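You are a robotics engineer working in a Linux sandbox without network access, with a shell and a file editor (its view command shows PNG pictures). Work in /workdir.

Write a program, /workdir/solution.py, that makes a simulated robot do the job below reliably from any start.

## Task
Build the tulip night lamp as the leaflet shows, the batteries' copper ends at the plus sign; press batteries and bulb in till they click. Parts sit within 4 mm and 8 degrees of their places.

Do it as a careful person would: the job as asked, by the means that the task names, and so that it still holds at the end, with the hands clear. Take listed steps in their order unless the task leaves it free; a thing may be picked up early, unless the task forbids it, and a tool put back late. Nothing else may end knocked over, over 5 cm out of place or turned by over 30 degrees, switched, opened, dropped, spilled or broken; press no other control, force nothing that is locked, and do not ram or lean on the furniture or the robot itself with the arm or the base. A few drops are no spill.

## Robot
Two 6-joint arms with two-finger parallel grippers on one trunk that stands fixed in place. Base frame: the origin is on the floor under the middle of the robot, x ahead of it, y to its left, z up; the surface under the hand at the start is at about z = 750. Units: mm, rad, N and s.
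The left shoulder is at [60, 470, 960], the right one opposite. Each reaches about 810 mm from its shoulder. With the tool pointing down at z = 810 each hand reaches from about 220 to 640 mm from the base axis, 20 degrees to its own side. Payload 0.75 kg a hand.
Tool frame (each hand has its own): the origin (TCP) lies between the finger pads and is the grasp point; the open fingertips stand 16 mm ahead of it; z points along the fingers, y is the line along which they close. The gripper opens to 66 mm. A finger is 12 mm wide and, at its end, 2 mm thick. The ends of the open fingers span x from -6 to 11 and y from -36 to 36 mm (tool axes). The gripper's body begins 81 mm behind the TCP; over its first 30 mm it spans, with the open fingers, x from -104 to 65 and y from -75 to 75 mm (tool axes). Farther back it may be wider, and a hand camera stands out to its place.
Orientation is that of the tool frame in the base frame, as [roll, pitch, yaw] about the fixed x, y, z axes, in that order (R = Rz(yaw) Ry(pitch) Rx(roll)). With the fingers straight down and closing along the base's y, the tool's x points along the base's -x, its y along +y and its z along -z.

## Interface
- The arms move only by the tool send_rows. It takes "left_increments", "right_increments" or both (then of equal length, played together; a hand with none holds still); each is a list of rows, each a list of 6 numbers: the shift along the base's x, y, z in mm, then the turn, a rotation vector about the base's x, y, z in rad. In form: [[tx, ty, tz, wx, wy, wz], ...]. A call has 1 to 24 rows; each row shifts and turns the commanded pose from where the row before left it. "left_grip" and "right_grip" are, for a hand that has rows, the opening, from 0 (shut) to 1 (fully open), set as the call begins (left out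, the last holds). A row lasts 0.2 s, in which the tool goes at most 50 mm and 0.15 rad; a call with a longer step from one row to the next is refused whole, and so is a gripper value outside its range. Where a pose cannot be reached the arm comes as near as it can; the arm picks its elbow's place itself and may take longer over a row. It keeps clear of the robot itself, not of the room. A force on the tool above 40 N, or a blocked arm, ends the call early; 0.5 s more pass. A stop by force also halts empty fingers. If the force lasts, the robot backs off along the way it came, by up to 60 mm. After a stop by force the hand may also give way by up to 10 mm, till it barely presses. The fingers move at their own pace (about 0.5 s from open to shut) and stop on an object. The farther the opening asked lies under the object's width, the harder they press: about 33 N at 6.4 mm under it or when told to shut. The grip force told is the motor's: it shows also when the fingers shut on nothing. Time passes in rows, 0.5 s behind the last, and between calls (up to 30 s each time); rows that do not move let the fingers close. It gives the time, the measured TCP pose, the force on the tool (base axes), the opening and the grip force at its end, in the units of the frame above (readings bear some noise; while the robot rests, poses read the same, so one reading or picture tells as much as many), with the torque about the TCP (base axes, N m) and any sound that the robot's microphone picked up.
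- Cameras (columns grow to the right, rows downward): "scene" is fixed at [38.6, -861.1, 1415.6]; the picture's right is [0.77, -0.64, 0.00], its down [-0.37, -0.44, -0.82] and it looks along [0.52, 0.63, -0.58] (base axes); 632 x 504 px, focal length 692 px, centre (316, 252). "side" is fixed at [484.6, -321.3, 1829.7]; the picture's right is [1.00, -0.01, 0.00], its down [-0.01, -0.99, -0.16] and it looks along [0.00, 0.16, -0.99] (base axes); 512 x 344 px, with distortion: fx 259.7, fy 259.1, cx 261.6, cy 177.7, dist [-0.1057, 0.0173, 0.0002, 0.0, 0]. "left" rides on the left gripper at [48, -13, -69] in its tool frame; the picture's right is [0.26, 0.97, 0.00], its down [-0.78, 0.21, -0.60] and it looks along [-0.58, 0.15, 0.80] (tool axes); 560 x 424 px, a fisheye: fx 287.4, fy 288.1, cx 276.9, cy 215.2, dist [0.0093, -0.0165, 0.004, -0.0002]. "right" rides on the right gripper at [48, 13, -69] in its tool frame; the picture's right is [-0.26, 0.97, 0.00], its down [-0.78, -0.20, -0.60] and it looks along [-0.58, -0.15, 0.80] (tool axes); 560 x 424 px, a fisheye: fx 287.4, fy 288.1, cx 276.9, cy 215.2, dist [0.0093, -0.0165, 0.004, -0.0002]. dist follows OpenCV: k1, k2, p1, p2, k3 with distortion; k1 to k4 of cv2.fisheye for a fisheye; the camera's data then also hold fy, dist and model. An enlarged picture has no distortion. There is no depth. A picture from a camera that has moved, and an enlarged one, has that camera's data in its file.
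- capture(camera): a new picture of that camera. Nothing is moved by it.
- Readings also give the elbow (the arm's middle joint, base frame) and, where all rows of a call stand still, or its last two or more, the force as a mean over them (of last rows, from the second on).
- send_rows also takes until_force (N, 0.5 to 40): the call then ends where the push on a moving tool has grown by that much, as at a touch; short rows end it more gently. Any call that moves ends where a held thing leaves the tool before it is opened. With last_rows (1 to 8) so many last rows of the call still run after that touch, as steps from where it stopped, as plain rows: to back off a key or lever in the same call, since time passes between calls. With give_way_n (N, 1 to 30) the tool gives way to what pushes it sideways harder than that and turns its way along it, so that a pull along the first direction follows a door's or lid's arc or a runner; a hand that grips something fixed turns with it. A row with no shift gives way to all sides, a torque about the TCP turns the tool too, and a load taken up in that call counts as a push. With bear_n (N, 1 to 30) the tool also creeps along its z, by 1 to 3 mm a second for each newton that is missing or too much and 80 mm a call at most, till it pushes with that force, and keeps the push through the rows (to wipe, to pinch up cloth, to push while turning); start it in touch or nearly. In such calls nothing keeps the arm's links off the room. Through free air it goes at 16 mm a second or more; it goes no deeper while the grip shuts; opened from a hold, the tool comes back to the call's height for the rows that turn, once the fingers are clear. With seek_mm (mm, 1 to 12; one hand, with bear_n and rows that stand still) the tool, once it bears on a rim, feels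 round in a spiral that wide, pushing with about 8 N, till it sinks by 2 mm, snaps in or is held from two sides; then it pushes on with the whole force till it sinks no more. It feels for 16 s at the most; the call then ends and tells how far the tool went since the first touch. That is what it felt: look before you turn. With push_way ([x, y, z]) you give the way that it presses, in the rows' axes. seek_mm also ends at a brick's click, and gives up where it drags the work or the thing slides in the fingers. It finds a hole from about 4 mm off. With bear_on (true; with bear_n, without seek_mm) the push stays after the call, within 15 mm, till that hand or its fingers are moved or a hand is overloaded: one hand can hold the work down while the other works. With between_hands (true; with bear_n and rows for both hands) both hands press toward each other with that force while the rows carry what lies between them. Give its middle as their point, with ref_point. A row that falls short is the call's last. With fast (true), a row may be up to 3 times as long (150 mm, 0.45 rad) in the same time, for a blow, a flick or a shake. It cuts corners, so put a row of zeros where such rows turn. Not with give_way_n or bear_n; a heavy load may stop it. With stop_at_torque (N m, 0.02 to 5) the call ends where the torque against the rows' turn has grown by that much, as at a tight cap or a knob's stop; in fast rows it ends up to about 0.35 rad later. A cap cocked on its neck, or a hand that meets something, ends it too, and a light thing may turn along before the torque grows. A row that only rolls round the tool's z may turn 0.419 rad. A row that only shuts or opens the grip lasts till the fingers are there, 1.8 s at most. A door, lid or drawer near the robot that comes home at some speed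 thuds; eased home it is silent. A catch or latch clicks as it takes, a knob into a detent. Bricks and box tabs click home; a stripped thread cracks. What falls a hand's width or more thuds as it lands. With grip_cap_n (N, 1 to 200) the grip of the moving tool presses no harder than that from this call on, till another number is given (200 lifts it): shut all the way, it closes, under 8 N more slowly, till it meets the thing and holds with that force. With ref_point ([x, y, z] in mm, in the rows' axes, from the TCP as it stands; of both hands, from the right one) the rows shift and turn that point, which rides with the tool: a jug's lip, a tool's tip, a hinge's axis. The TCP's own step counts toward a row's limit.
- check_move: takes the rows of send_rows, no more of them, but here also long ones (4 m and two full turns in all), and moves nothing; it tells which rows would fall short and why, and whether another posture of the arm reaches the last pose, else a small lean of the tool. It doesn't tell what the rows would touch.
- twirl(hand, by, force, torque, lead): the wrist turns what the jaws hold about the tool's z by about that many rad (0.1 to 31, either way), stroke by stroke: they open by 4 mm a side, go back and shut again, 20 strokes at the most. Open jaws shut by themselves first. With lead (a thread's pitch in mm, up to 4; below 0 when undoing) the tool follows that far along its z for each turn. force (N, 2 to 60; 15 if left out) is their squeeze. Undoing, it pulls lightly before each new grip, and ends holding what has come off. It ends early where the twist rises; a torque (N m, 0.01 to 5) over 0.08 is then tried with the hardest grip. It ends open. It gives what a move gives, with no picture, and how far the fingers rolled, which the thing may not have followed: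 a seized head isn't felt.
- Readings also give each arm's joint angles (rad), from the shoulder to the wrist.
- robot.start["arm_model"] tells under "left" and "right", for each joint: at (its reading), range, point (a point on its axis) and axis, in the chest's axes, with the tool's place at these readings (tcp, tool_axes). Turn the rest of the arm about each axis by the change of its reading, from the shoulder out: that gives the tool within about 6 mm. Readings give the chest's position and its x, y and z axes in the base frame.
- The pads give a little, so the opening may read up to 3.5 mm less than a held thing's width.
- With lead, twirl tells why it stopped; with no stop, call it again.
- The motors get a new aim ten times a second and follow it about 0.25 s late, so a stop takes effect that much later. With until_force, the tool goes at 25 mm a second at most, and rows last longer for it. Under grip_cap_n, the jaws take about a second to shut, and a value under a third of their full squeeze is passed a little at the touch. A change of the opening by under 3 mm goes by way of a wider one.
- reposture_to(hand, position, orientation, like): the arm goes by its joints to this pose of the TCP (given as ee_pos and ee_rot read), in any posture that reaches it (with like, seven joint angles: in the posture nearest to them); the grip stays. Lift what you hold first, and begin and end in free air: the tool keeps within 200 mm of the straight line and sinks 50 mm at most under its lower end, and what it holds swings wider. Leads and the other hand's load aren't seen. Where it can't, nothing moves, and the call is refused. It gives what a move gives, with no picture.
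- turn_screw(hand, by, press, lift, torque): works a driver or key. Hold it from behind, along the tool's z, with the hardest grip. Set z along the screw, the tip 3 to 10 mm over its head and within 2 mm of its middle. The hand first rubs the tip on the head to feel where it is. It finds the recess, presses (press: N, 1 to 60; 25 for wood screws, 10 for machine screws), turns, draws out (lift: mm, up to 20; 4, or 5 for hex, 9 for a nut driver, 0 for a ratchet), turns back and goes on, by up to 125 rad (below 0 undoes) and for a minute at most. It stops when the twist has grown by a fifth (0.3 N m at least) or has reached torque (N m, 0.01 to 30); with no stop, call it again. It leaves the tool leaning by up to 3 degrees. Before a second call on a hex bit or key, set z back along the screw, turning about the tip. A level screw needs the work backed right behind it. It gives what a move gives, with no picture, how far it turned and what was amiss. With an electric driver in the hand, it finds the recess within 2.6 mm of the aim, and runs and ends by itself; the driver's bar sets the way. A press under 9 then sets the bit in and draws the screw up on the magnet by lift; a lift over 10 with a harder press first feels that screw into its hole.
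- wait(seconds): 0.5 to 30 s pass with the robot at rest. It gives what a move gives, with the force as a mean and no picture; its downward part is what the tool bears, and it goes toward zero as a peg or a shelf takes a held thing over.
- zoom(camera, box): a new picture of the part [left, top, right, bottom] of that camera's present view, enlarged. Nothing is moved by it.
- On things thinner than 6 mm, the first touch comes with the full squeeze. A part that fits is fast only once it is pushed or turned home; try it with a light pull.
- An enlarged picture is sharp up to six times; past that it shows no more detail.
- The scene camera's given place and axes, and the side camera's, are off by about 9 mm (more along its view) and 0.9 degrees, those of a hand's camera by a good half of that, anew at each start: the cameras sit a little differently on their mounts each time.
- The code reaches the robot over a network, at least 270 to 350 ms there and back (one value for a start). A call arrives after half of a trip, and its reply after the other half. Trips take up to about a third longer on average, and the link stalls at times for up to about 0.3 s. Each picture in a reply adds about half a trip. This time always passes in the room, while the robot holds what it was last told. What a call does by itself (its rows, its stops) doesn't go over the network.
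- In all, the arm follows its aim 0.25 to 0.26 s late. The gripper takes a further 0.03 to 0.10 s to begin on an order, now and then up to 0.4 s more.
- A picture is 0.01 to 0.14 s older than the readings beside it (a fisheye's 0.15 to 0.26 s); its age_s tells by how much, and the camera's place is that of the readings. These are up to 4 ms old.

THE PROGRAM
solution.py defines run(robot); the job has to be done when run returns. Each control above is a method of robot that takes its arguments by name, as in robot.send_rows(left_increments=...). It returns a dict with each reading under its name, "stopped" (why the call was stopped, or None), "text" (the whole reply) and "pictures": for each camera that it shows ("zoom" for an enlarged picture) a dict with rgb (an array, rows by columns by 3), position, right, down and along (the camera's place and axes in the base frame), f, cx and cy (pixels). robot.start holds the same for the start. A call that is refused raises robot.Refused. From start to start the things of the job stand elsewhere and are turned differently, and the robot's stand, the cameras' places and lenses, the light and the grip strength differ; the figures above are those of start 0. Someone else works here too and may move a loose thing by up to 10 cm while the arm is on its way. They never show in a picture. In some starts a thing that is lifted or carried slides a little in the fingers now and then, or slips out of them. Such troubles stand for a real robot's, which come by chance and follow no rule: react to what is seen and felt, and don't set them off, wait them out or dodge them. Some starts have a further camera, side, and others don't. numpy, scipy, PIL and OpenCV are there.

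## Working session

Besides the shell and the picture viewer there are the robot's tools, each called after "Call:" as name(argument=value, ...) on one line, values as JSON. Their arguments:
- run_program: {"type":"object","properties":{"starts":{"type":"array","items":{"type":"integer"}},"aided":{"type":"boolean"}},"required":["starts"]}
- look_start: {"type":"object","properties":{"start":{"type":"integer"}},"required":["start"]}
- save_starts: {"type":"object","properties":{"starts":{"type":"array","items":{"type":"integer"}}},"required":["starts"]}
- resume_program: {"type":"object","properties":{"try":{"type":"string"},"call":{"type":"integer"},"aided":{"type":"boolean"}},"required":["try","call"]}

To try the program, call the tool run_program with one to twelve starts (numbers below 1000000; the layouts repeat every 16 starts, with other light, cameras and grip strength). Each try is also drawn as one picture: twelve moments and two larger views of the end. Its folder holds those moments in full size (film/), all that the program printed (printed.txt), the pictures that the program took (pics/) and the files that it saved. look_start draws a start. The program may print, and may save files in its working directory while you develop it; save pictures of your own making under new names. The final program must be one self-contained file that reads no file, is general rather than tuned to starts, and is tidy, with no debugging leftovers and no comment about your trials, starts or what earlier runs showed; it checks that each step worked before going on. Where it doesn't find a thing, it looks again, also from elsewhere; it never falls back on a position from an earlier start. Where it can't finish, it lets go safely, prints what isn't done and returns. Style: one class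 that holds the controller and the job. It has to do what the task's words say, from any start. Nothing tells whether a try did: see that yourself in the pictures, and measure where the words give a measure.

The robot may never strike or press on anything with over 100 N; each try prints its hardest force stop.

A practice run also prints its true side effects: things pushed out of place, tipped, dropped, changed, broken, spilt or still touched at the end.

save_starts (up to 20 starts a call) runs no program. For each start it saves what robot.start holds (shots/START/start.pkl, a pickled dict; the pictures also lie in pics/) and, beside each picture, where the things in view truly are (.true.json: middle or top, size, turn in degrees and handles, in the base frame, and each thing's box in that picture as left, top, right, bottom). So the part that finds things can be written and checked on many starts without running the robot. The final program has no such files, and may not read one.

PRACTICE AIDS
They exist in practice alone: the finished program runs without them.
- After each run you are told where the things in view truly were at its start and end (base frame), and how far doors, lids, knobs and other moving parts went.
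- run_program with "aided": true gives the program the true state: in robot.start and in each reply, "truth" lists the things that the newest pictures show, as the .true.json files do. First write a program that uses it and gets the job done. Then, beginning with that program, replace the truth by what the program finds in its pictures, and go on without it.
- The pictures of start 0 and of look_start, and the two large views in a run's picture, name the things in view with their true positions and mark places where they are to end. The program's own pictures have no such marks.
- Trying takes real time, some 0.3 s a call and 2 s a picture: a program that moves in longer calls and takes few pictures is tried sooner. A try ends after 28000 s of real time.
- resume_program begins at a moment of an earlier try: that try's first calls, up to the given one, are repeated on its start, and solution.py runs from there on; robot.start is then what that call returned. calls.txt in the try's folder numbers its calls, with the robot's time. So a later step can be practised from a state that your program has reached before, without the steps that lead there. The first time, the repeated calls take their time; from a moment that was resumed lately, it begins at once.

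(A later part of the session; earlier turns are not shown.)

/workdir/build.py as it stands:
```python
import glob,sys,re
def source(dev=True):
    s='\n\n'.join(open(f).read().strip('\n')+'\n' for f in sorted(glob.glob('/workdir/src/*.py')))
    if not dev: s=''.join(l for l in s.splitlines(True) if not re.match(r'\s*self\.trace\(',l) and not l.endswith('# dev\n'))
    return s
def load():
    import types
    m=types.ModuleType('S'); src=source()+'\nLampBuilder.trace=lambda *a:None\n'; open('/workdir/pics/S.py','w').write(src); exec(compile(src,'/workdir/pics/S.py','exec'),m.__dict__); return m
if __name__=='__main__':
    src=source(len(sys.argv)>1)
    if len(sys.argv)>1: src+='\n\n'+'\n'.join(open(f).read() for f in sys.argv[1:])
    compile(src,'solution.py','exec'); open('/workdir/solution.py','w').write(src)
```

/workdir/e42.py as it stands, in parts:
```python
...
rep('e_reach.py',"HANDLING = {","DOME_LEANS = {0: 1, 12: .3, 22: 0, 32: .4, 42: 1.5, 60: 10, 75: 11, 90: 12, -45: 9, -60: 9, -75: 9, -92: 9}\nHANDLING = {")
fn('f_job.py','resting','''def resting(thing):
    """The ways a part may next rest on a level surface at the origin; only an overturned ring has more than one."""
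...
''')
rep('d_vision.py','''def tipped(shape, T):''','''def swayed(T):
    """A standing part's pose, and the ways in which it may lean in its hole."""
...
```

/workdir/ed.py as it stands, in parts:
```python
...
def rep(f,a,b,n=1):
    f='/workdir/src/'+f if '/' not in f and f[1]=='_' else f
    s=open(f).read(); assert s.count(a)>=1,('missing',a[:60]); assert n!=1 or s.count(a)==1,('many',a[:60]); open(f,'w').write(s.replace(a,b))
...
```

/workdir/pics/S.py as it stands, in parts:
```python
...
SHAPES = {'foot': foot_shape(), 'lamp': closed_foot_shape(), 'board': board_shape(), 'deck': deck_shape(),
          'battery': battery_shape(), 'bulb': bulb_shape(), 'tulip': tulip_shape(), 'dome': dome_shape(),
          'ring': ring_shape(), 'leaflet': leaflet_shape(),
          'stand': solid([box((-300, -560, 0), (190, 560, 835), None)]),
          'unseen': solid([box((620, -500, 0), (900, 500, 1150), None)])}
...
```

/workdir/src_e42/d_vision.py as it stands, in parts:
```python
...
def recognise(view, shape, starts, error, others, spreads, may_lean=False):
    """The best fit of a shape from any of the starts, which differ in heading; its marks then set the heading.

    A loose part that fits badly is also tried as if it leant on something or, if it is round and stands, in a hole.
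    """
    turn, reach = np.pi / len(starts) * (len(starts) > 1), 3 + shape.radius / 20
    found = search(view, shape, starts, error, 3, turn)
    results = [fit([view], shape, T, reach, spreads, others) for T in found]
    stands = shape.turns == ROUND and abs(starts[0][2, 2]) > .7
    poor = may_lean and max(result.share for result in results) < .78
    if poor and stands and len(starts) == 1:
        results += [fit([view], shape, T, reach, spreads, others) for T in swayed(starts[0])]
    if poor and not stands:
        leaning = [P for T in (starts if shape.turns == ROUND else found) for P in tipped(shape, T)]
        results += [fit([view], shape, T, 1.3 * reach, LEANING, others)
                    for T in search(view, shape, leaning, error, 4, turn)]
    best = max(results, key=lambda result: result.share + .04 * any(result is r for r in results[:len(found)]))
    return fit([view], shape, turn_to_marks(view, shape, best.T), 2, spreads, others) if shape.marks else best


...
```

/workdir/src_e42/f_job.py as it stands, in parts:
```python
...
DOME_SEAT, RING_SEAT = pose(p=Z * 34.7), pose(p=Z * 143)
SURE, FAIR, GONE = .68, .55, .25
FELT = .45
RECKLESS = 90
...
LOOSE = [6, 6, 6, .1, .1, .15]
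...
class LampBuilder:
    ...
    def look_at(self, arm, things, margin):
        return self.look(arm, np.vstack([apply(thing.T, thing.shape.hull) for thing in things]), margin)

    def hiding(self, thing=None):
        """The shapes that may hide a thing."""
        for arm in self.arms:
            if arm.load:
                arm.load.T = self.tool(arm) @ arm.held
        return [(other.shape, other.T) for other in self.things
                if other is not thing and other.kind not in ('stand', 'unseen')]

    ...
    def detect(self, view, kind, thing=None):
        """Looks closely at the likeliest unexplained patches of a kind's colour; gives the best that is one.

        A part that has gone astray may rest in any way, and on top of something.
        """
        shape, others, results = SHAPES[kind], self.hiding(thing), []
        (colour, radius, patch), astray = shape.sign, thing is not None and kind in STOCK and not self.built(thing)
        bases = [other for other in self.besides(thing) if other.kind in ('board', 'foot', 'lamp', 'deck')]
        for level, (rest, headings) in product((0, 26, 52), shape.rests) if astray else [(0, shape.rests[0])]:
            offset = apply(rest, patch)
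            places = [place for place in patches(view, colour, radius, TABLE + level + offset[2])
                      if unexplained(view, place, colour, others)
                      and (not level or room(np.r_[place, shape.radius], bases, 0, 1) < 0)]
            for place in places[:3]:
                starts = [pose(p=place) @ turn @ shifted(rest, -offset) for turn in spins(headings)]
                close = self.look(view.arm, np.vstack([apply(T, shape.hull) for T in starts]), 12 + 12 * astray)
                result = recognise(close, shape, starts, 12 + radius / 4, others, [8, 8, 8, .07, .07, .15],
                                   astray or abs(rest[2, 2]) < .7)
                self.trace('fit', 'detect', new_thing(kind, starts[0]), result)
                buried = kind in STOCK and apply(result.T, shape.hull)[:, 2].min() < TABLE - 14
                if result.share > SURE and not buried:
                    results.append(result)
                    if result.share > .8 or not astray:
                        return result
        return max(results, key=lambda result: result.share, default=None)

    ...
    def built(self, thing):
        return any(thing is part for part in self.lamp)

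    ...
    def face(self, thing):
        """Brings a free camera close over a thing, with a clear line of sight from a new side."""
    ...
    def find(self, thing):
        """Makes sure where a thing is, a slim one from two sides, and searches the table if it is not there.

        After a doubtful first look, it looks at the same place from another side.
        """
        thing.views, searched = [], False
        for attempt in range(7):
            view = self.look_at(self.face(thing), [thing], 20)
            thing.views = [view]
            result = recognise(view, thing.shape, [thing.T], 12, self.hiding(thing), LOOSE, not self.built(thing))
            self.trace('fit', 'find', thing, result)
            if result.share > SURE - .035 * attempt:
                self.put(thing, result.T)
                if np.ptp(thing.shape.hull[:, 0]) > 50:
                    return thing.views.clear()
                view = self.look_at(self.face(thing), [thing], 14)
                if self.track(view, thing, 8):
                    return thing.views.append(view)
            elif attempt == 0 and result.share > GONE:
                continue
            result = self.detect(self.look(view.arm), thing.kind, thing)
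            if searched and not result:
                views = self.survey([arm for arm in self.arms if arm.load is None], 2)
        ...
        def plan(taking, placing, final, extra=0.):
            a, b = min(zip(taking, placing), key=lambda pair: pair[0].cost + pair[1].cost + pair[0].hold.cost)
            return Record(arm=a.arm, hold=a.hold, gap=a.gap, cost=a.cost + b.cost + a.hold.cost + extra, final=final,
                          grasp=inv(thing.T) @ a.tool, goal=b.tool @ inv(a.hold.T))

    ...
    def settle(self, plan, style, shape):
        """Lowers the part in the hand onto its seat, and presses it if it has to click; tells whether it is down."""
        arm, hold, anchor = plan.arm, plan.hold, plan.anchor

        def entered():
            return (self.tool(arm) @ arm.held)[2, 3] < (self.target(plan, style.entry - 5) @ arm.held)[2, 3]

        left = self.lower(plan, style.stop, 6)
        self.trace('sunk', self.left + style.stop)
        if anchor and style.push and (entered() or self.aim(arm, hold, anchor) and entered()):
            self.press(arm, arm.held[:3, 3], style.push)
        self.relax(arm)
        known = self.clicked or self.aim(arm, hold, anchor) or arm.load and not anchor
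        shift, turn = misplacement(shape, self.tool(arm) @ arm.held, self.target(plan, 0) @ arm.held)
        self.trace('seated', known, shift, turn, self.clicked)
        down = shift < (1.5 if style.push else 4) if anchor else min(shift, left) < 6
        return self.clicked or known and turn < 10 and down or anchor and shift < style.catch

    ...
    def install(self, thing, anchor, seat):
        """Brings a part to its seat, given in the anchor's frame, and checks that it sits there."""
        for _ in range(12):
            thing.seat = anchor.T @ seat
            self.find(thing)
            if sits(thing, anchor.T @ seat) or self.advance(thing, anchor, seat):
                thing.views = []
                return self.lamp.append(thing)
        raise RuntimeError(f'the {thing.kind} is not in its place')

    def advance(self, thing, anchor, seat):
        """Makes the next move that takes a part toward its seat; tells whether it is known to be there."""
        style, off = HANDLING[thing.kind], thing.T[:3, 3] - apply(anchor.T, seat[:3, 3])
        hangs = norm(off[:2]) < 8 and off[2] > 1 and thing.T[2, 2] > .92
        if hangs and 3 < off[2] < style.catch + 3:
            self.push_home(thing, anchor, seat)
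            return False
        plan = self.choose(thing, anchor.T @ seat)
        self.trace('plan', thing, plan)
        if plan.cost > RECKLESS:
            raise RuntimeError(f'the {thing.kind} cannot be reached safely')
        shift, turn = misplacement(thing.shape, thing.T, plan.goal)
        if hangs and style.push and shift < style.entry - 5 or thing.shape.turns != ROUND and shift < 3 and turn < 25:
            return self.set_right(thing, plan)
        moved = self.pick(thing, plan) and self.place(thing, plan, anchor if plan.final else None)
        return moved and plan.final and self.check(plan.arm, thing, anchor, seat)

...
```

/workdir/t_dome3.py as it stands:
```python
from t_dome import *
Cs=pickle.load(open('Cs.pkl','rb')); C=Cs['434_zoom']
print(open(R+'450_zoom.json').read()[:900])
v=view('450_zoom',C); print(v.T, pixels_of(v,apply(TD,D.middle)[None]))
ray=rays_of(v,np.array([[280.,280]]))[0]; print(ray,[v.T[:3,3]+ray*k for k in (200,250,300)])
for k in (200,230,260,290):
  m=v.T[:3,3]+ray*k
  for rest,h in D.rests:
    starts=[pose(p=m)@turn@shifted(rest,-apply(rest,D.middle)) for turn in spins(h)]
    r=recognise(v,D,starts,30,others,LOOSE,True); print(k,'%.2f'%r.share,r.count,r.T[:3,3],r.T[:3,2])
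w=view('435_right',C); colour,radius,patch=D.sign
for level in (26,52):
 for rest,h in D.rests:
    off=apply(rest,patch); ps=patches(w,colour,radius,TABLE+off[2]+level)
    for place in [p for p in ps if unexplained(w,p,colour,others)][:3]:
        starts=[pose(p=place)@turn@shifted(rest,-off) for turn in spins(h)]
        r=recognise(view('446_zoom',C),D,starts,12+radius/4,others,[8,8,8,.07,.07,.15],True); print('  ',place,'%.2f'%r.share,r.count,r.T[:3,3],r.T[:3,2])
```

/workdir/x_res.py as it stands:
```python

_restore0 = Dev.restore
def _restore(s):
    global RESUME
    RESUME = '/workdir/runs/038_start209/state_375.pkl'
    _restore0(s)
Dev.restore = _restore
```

```bash
cd /workdir && cat > e43.py <<'E'
from ed import *
rep('d_vision.py',"    if poor and not stands:\n","    if poor and not stands and shape.radius < 80:\n")
rep('d_vision.py',"A loose part that fits badly is also tried as if it leant on something or, if it is round and stands, in a hole.","A small part that fits badly is also tried as if it leant on something or, if it is round and stands, in a hole.")
rep('f_job.py','''        A part that has gone astray may rest in any way, and on top of something.
''','''        A part that has gone astray may rest in any way, and on top of something. A toppled dome has to fit very
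        well, since any edge may pass for its glass.
''')
rep('f_job.py','''                if result.share > SURE and not buried:
                    results.append(result)
                    if result.share > .8 or not astray:''','''                if result.share > (CERTAIN if kind == 'dome' and rest[2, 2] < .7 else SURE) and not buried:
                    results.append(result)
                    if result.share > CERTAIN or not astray:''')
rep('f_job.py',"SURE, FAIR, GONE = .68, .55, .25","CERTAIN, SURE, FAIR, GONE = .8, .68, .55, .25")
rep('f_job.py','''        thing.views, searched = [], False
        for attempt in range(7):
            view = self.look_at(self.face(thing), [thing], 20)
            thing.views = [view]
            result = recognise(view, thing.shape, [thing.T], 12, self.hiding(thing), LOOSE, not self.built(thing))
''','''        thing.views, searched, broad = [], False, np.ptp(thing.shape.hull[:, 0]) > 50
        for attempt in range(7):
            view = self.look_at(self.face(thing), [thing], 20)
            thing.views = [view]
            result = recognise(view, thing.shape, [thing.T], 12, self.hiding(thing), LOOSE, not self.built(thing))
            if broad and result.share < SURE:
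                wider = recognise(view, thing.shape, [thing.T], 40, self.hiding(thing), LOOSE)
                result = wider if wider.share > CERTAIN else result
''')
rep('f_job.py',"                if np.ptp(thing.shape.hull[:, 0]) > 50:\n","                if broad:\n")
rep('f_job.py','''        if plan.cost > RECKLESS:
            raise RuntimeError(f'the {thing.kind} cannot be reached safely')
''','''        if plan.cost > RECKLESS:
            return False
''')
rep('f_job.py',"raise RuntimeError(f'the {thing.kind} is not in its place')","raise RuntimeError(f'the {thing.kind} could not be brought safely to its place')")
E
python3 e43.py && python3 lint.py && python3 - <<'E'
from dev import *
print({k:round(s.radius) for k,s in SHAPES.items()})
E
timeout 100 python3 t_dome3.py | tail -13; python3 build.py trace.py x_res.py; sed -n 372,395p runs/038_start209/calls.txt; grep "^\[3[789][0-9]" runs/038_start209/log.txt | cut -c1-170
```

```text
big fit 42
undefined run trouble
1961 lines
{'foot': 69, 'lamp': 69, 'board': 148, 'deck': 57, 'battery': 25, 'bulb': 23, 'tulip': 53, 'dome': 101, 'ring': 29, 'leaflet': 256, 'stand': 740, 'unseen': 775}
290 0.27 312 [ 581.01 -290.85  779.81] [ 0.49  0.87 -0.02]
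   [ 477.5  -264.28  932.52] 0.35 289 [ 471.71 -259.91  780.78] [0.07 0.03 1.  ]
   [ 457.5  -376.78  932.52] 0.41 191 [ 480.59 -360.15  763.93] [-0.11 -0.    0.99]
   [ 455.   -414.28  932.52] 0.23 114 [ 469.23 -392.06  796.47] [-0.06 -0.05  1.  ]
   [ 402.5  -114.28  834.  ] 0.60 359 [431.49  40.05 834.35] [-0.16 -0.99  0.01]
   [ 602.5  -141.78  834.  ] 0.55 224 [685.7    2.34 839.24] [-0.5  -0.86 -0.04]
   [ 365.   -304.28  834.  ] 0.44 201 [ 490.06 -187.21  832.12] [-0.72 -0.69 -0.01]
   [ 482.5  -416.78  958.52] 0.38 118 [ 468.49 -394.4   801.51] [ 0.07 -0.07  1.  ]
   [ 485.   -399.28  958.52] 0.19 154 [ 518.45 -394.37  810.8 ] [-0.09 -0.02  1.  ]
   [ 497.5  -306.78  958.52] 0.24 314 [ 492.52 -325.62  796.83] [0.08 0.06 0.99]
   [ 422.5  -149.28  860.  ] 0.61 354 [457.04 -13.06 860.53] [-0.14 -0.99  0.02]
   [ 597.5  -179.28  860.  ] 0.44 187 [ 544.53 -322.4   837.84] [ 0.28  0.96 -0.01]
   [ 387.5  -324.28  860.  ] 0.36 86 [ 515.37 -426.71  844.4 ] [-0.72  0.7  -0.04]
372 766.2 s zoom
373 768.6 s send_rows
374 770.9 s send_rows
375 771.3 s zoom
376 776.5 s send_rows
377 776.9 s zoom
378 783.2 s send_rows
379 784.3 s send_rows
380 784.7 s zoom
381 787.8 s send_rows
382 789.1 s send_rows
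383 790.5 s send_rows
384 792.1 s send_rows
385 793.6 s send_rows
386 795.9 s send_rows
387 798.1 s send_rows
388 800.0 s send_rows
389 802.1 s send_rows
390 805.7 s send_rows
391 806.0 s zoom
392 806.8 s capture
393 807.4 s zoom
394 808.7 s zoom
395 810.0 s zoom
[370 764s]     mv r [ 0.4 -0.7 -4.9  0.   0.   0. ] -> [493.1 -89.  886.6] F [2.2 1.5 2.2] gap 14.3 g10.1
[371 766s]     mv r [ 0.5 -0.6 -4.9  0.   0.   0. ] -> [492.9 -89.  882.4] F [2.  1.2 2.8] gap 14.3 g10.2
[371 766s] sunk -1.31
[372 766s] fit track deck 0.83 moved [ 0.   0.  -0.  -0.  -0.   0.1] vs [ 0.7 -5.9  1.5]
[372 766s] fit held tulip 0.88 moved [-0.  -0.3  0.3 -0.2  0.1 -0. ] vs [ 1.2 -5.6 -1. ]
[372 766s] seated True 1.45 0.24 False
[373 769s]     mv r [0. 0. 0. 0. 0. 0.] -> [492.2 -89.1 881.4] F [0.7 0.7 2. ] gap 36.3 g0.0
[374 771s]     mv r [ 3.   1.4 72.8  0.9 -1.8  0.1] -> [495.2 -89.4 927.3] F [-0.9 -1.4 -3.7] gap 36.3 g0.2
[374 771s] placed True
[375 771s] fit track deck 0.84 moved [-0.2  0.2 -0.  -0.   0.   0. ] vs [ 0.5 -5.8  1.5]
[375 771s] fit track tulip 0.91 moved [ 0.1  1.8 -0.8  1.4  3.1 -0. ] vs [ 0.7 -5.3  0.1]
[375 771s] checked True 1.94 3.43
[375 771s] === install dome
[377 776s] fit find dome 0.96 moved [ 0.6 -1.6 -0.3 -0.1 -0.1  0. ] vs [-2.3 -4.4 -0.4]
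[377 776s] plan dome [ 392.7 -334.1  757.6] right cost 0.7 final lean 32 gap 36
[378 783s]     mv r [-25.2  53.  -35.8  -6.6 -40.4 -75.9] -> [ 396.1 -332.5  967.2] F [0.7 0.7 3.2] gap 36.1 g0.0
[379 784s]     mv r [-25.2  53.  -35.8  -6.6 -40.4 -75.9] -> [ 396.  -332.2  966. ] F [ 0.4 -0.3  2.5] gap 36.1 g0.1
[380 784s] fit track dome 0.95 moved [-0.7  0.2  0.1  0.   0.1  0. ] vs [-3.  -4.3 -0.3]
[381 788s]     mv r [ -4.5  -4.6 -13.9   4.3   4.7  -1.3] -> [ 390.7 -337.5  951.5] F [1.2 0.8 3.4] gap 36.1 g0.1
[382 789s]     mv r [ 0.1  2.3 -5.1  0.   0.   0. ] -> [ 391.3 -335.2  946.4] F [0.4 0.7 3.1] gap 36.1 g0.1
[383 790s]     mv r [-0.8  0.6 -8.1  0.   0.   0. ] -> [ 390.7 -334.5  938.1] F [ 0.5 -0.3  3.1] gap 36.1 g0.0
[384 792s]     mv r [-0.2 -0.1 -8.1  0.   0.   0. ] -> [ 391.  -333.7  929.9] F [0.9 0.9 3.3] gap 36.1 g0.1
[385 794s]     mv r [-0.6 -0.9 -7.9  0.   0.   0. ] -> [ 389.9 -334.2  921.4] F [1.1 0.1 2.9] gap 36.1 g0.2
[386 796s]     mv r [0. 0. 0. 0. 0. 0.] -> [ 389.9 -334.6  921. ] F [-1.4  0.2  5. ] gap 14.8 g32.7
[387 798s]     mv r [ 2.3  1.6 56.8  0.9 -1.3 -0.1] -> [ 390.6 -336.1  964.4] F [ 0.9 -1.2 -3.8] gap 0.2 g25.4
[387 798s] lost dome [ 391.9 -336.2  750.3]
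[388 800s]     mv r [0. 0. 0. 0. 0. 0.] -> [ 390.7 -335.6  965.7] F [ 1.7  0.8 -2.2] gap 35.8 g0.0
[389 802s]     mv r [-0.7 -0.2 40.1  0.   0.   0. ] -> [ 390.3 -336.9 1004. ] F [ 0.7 -0.4 -4.1] gap 35.8 g0.0
[389 802s] picked False
[391 806s] fit find dome 0.03 moved [-15.3   8.1  -2.1  -0.8  -0.6   0. ] vs [-173.8  -34.9   26.2]
[393 806s] fit detect dome 0.15 moved [ 14.7  -2.6   3.2   0.5  -0.2 -75. ] vs [-126.2 -228.1   37.9]
[394 806s] fit detect dome 0.12 moved [ 13.1   1.7   3.3  -0.3  -0.5 -75. ] vs [ -59.9 -120.2   38.1]
[395 806s] fit detect dome 0.28 moved [  26.8   23.    -4.6    0.7    0.7 -150. ] vs [-214.1   17.5   30.1]
[397 813s] fit find dome 0.10 moved [-13.  -16.6  -5.7   0.1   2.1  -0. ] vs [-167.6  -60.8   22.5]
[399 813s] fit detect dome 0.19 moved [ 25.6 -16.2  -1.9  -0.6   0.2 150. ] vs [-280.3 -110.5   32.8]
```

Call:
resume_program(try="038_start209", call=389, aided=true)

```text
start 209: the program ran to its end; ended at 1146 s after 177 calls; force stops 0; side effects: none; picture: runs/040_start209/film.png
truly, at the start (base frame, mm): wooden lamp foot middle [492.0, -62.0, 771.0], turned 180.0 degrees; green moss deck middle [331.0, -147.0, 770.0], turned -23.0 degrees; pink chenille tulip middle [378.0, 215.0, 810.0], turned -90.0 degrees; pink chenille tulip middle [378.0, 140.0, 810.0], turned -90.0 degrees; pink chenille tulip middle [378.0, 65.0, 810.0], turned -90.0 degrees; clear dome middle [395.0, -330.0, 842.0], turned 0.0 degrees; pink bow ring middle [330.0, -39.0, 757.0], turned -3.0 degrees; teal battery middle [255.0, 229.0, 765.0], turned -150.0 degrees; teal battery middle [228.0, 53.0, 757.0], turned 73.0 degrees; plug-in bulb middle [392.0, 315.0, 757.0], turned -56.0 degrees; dome board middle [315.0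, -268.0, 754.0], turned -89.0 degrees; tulip board middle [335.0, 140.0, 764.0], turned -90.0 degrees; green floral tape roll middle [510.0, 395.0, 756.0], turned -90.0 degrees; night lamp leaflet middle [710.0, 15.0, 926.0], turned -90.0 degrees
truly, at the end (base frame, mm): wooden lamp foot middle [492.0, -62.0, 771.0], turned -180.0 degrees; green moss deck middle [493.0, -61.0, 792.0], turned -58.0 degrees; pink chenille tulip middle [508.0, -54.0, 839.0], turned -151.0 degrees; pink chenille tulip middle [478.0, -52.0, 839.0], turned -130.0 degrees; pink chenille tulip middle [497.0, -82.0, 839.0], turned -57.0 degrees; clear dome middle [490.0, -62.0, 869.0], turned 27.0 degrees; pink bow ring middle [490.0, -57.0, 935.0], turned -179.0 degrees; teal battery middle [492.0, -41.0, 770.0], turned 179.0 degrees; teal battery middle [492.0, -83.0, 770.0], turned 179.0 degrees; plug-in bulb middle [493.0, -61.0, 814.0], turned 2.0 degrees; dome board middle [315.0, -267.0, 754.0], turned -89.0 degrees; spare glue stick middle [475.0, 520.0, 753.0], turned -86.0 degrees; green floral tape roll middle [510.0, 395.0, 756.0], turned -90.0 degrees; pliers middle [548.0, 498.0, 758.0], turned -80.0 degrees; tulip board middle [335.0, 140.0, 764.0], turned -90.0 degrees
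```

```bash
cd /workdir; grep -v "    mv\|fit detect" runs/040_start209/log.txt | cut -c1-170 | head -90
```

```text
/workdir/runs/034_start155/state_336.pkl 0.3088270517616184
[375 0s] === install dome
[377 807s] fit find dome 0.05 moved [-13.   16.1  -2.9   0.8  -0.3  -0. ] vs [-171.4  -26.    33. ]
[386 823s] fit find dome 0.06 moved [ 7.6 10.3 11.5 -0.3 -0.   0. ] vs [-150.3  -30.1   47.4]
[393 834s] fit find dome 0.94 moved [-0.1 -0.9 -1.  -0.  -0.  -0.2] vs [-1.6 -5.6 -0.1]
[393 834s] plan dome [ 480.  -248.8  806.1] right cost 13.7 via [ 355.9 -267.   750. ] lean -92 gap 36
[395 843s] fit track dome 0.92 moved [ 0.4  0.1  0.3 -0.1 -0.1  0.1] vs [-1.2 -5.4  0.4]
[405 860s] fit held dome 0.84 moved [ 0.5  0.9 -2.1 -0.4 -0.5 -0.3] vs [-0.7 -5.5  0.5]
[405 860s] picked True
[409 875s] fit held dome 0.77 moved [-0.3  0.2 -0.1  0.   0.1 -0. ] vs [-2.4 -4.5  0.8]
[413 884s] sunk 8.01
[415 885s] fit held dome 0.76 moved [-0.7 -1.2 -0.  -0.4  0.3  0. ] vs [-2.3 -4.9  0. ]
[415 885s] seated True 8.18 0.75 False
[418 893s] fit held dome 0.75 moved [-0.7  0.5  0.2  0.2  0.3  0. ] vs [-2.6 -4.6  0.2]
[422 901s] sunk 8.89
[424 902s] fit held dome 0.75 moved [ 0.3 -1.4  0.2 -0.4 -0.1 -0. ] vs [-1.8 -4.3  0.9]
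[424 902s] seated True 9.58 0.16 False
[427 910s] fit held dome 0.75 moved [ 0.1  0.1 -0.   0.  -0.   0. ] vs [-1.4 -4.3  0.4]
[431 917s] sunk 8.2
[433 919s] fit held dome 0.76 moved [ 0.5 -0.3 -0.5 -0.3 -0.2 -0. ] vs [-1.3 -5.  -0.2]
[433 919s] seated True 7.98 0.24 False
[444 940s] placed False
[447 949s] fit find dome 0.97 moved [ 0.4 -3.4  0.8 -1.2 -0.3  4. ] vs [-1.1 -4.9  0.9]
[447 949s] plan dome [ 357.  -264.5  758.9] right cost 0.7 final lean 32 gap 36
[449 952s] fit track dome 0.94 moved [-0.3 -0.1 -1.4 -0.3  0.1  0.1] vs [-1.3 -4.5 -0.5]
[456 964s] fit held dome 0.93 moved [ 0.4  0.5  0.3  0.3 -0.2  0. ] vs [-1.2 -5.1 -0.2]
[456 964s] picked True
[458 970s] fit track lamp 0.69 moved [-0.8  0.8 -0.  -0.  -0.  -0. ] vs [ 0.1 -5.2  0.4]
[458 970s] fit held dome 0.91 moved [-0.  -0.   0.   0.1 -0.1  0. ] vs [-0.5 -6.6  0.3]
[469 988s] fit track lamp 0.67 moved [ 0.3 -0.   0.1  0.   0.   0. ] vs [ 0.4 -5.2  0.5]
[469 988s] fit held dome 0.88 moved [ 0.1  0.1  0.1  0.1 -0.   0. ] vs [ 0.4 -5.5  0.3]
[473 995s] fit track lamp 0.70 moved [-0.1  0.  -0.   0.   0.   0. ] vs [ 0.3 -5.2  0.5]
[473 995s] fit held dome 0.92 moved [-0.1 -0.  -0.1 -0.   0.   0. ] vs [ 0.3 -5.6  0.8]
[479 1004s] sunk 0.5
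[481 1005s] fit track lamp 0.69 moved [-0.1 -0.2 -0.2  0.   0.   0. ] vs [ 0.2 -5.4  0.3]
[481 1005s] fit held dome 0.91 moved [-1.9 -1.9 -0.  -0.7  0.7 -0. ] vs [-0.1 -6.   0.2]
[481 1005s] seated True 1.52 0.3 False
[483 1010s] placed True
[484 1010s] fit track lamp 0.59 moved [-0.3  0.2 -0.   0.   0.   0. ] vs [-0.  -5.2  0.3]
[484 1010s] fit track dome 0.92 moved [-0.2  1.4  0.6  0.   0.4 -0. ] vs [-0.3 -5.8  0. ]
[484 1010s] checked True 1.56 0.39
[484 1010s] === install ring
[486 1016s] fit find ring 0.89 moved [-0.  -0.1  2.7 -0.2  0.4 -0. ] vs [ 1.  -4.   2.8]
[488 1022s] fit track ring 0.86 moved [ 0.3  0.2 -0.6  0.4 -0.4 -0.1] vs [ 1.2 -3.9  2.1]
[488 1022s] plan ring [331.6 -37.8 750.9] right cost 6.6 via [291.6 -36.5 750. ] lean -0 gap 39
[491 1030s] fit track ring 0.94 moved [ 0.1  0.  -0.  -0.2  0.1 -0.1] vs [ 1.3 -3.9  2.1]
[497 1043s]   ! right stopped in row 6 (right hand): the held thing left the tool; the commanded pose is now the None F [-1.  -0.3  0.9]
[500 1048s] fit held ring 0.86 moved [ 0.1  0.6 -0.6  1.2  1.7  1.2] vs [ 1.3 -3.9  0.7]
[500 1048s] picked True
[502 1052s] fit held ring 0.84 moved [-0.1  0.1 -0.1 -0.1  0.5 -0.1] vs [ 1.2 -3.6  1.3]
[509 1064s] sunk 1.03
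[510 1064s] fit held ring 0.89 moved [ 0.  -0.1  0.1 -0.2  0.   0. ] vs [ 1.1 -2.9  0.4]
[510 1064s] seated True 1.54 0.78 False
[512 1068s] placed True
[514 1071s] fit find ring 0.90 moved [ 0.7  0.1 -0.1  0.6 -0.9 -0.4] vs [ 1.7 -3.9  2.4]
[516 1078s] fit track ring 0.90 moved [ 0.1 -0.6 -0.4  0.1  0.2 -0.1] vs [ 1.8 -4.5  2. ]
[516 1078s] plan ring [292.4 -38.  750.7] right cost 3.2 final lean 30 gap 39
[518 1082s] fit track ring 0.81 moved [ 0.1  0.3 -0.   0.1  0.1 -0. ] vs [ 1.9 -4.3  2. ]
[525 1095s] fit held ring 0.86 moved [ 0.6 -0.4 -1.  -0.6 -2.4  0.7] vs [ 1.7 -3.9  0.3]
[525 1095s] picked True
[528 1106s] fit track dome 0.91 moved [ 0.6  0.1  0.5 -0.  -0.  -0. ] vs [ 0.3 -5.7  0.5]
[528 1106s] fit held ring 0.81 moved [ 0.1  0.3 -0.5  0.6  0.   0.6] vs [ 1.  -3.9  1.3]
[531 1113s] fit track dome 0.91 moved [-0.  -0.3 -0.2 -0.  -0.   0. ] vs [ 0.2 -5.9  0.3]
[531 1113s] fit held ring 0.77 moved [ 0.1 -0.  -0.   0.2  0.2  0.5] vs [ 1.1 -4.6  1.9]
[534 1117s] fit track dome 0.93 moved [-0.   0.3  0.  -0.  -0.   0. ] vs [ 0.1 -5.5  0.3]
[534 1117s] fit held ring 0.78 moved [ 0.  -0.   0.  -0.1  0.  -0. ] vs [ 0.7 -4.4  1.9]
[539 1123s] fit track dome 0.88 moved [-1.1 -0.4  0.1 -0.   0.   0. ] vs [-0.  -4.9  0.4]
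[539 1123s] fit held ring 0.77 moved [ 0.   0.2  0.   1.1 -0.  -0.2] vs [-0.1 -3.9  1.5]
[539 1123s] stage 21 [-0.2 -1.1 17.8] [-0.4  1.3]
[540 1125s]   ! right stopped in row 1 (right hand): the held thing left the tool; the commanded pose is now the None F [0.8 0.2 0.7]
[541 1125s] fit track dome 0.88 moved [ 0.  -0.2 -0.  -0.  -0.  -0. ] vs [-0.  -5.1  0.4]
[541 1125s] fit held ring 0.80 moved [-0.   0.  -0.   0.  -0.1 -0.1] vs [ 0.9 -3.9  1. ]
[541 1125s] stage 17 [-0.2 -1.2 17.3] [-0.4  1.3]
[546 1133s] sunk -0.31
[548 1134s] fit track dome 0.89 moved [-0.4 -1.3  0.1  0.  -0.   0. ] vs [ 0.5 -5.5  0.5]
[548 1134s] fit held ring 0.82 moved [-0.1  0.3  0.2  1.8  0.4  0.2] vs [ 0.4 -4.6  1.6]
[548 1134s] seated True 1.33 3.29 False
[550 1140s] placed True
[551 1140s] fit track dome 0.86 moved [ 0.   0.1 -0.3 -0.1  0.1 -0. ] vs [ 0.6 -5.2  0.2]
[551 1140s] fit track ring 0.88 moved [ 0.  -0.7  1.4 -0.5 -0.3 -0.3] vs [ 0.5 -5.6  2.8]
[551 1140s] checked True 1.53 0.57
[552 1145s] end cpu 35.796697874
```

View /workdir/runs/040_start209/film.png

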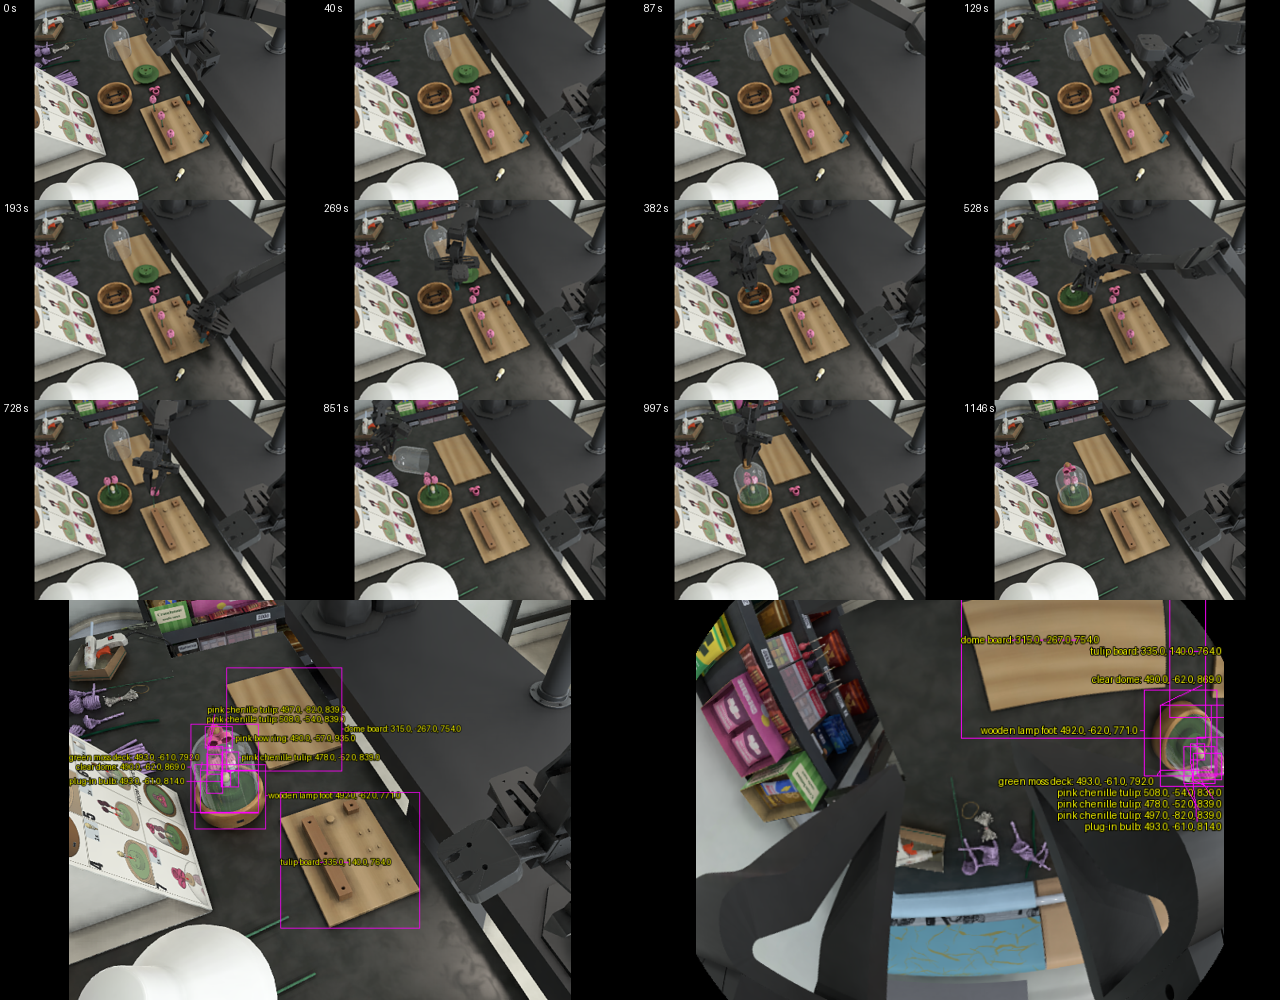

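```bash
cd /workdir && python3 - <<'E'
from ed import *
rep('f_job.py',"min(shift, left) < 6","min(shift, left) < 10")
E
python3 lint.py; python3 build.py && cp solution.py sol_e43.py && cp -r src src_e43 && grep -n "self.trace\|open(\|pickle\|# dev" solution.py; wc -l solution.py; awk 'length>120' solution.py | wc -l; python3 -c "import solution"
```

```text
big fit 42
undefined run trouble
1961 lines
1960 solution.py
0
```

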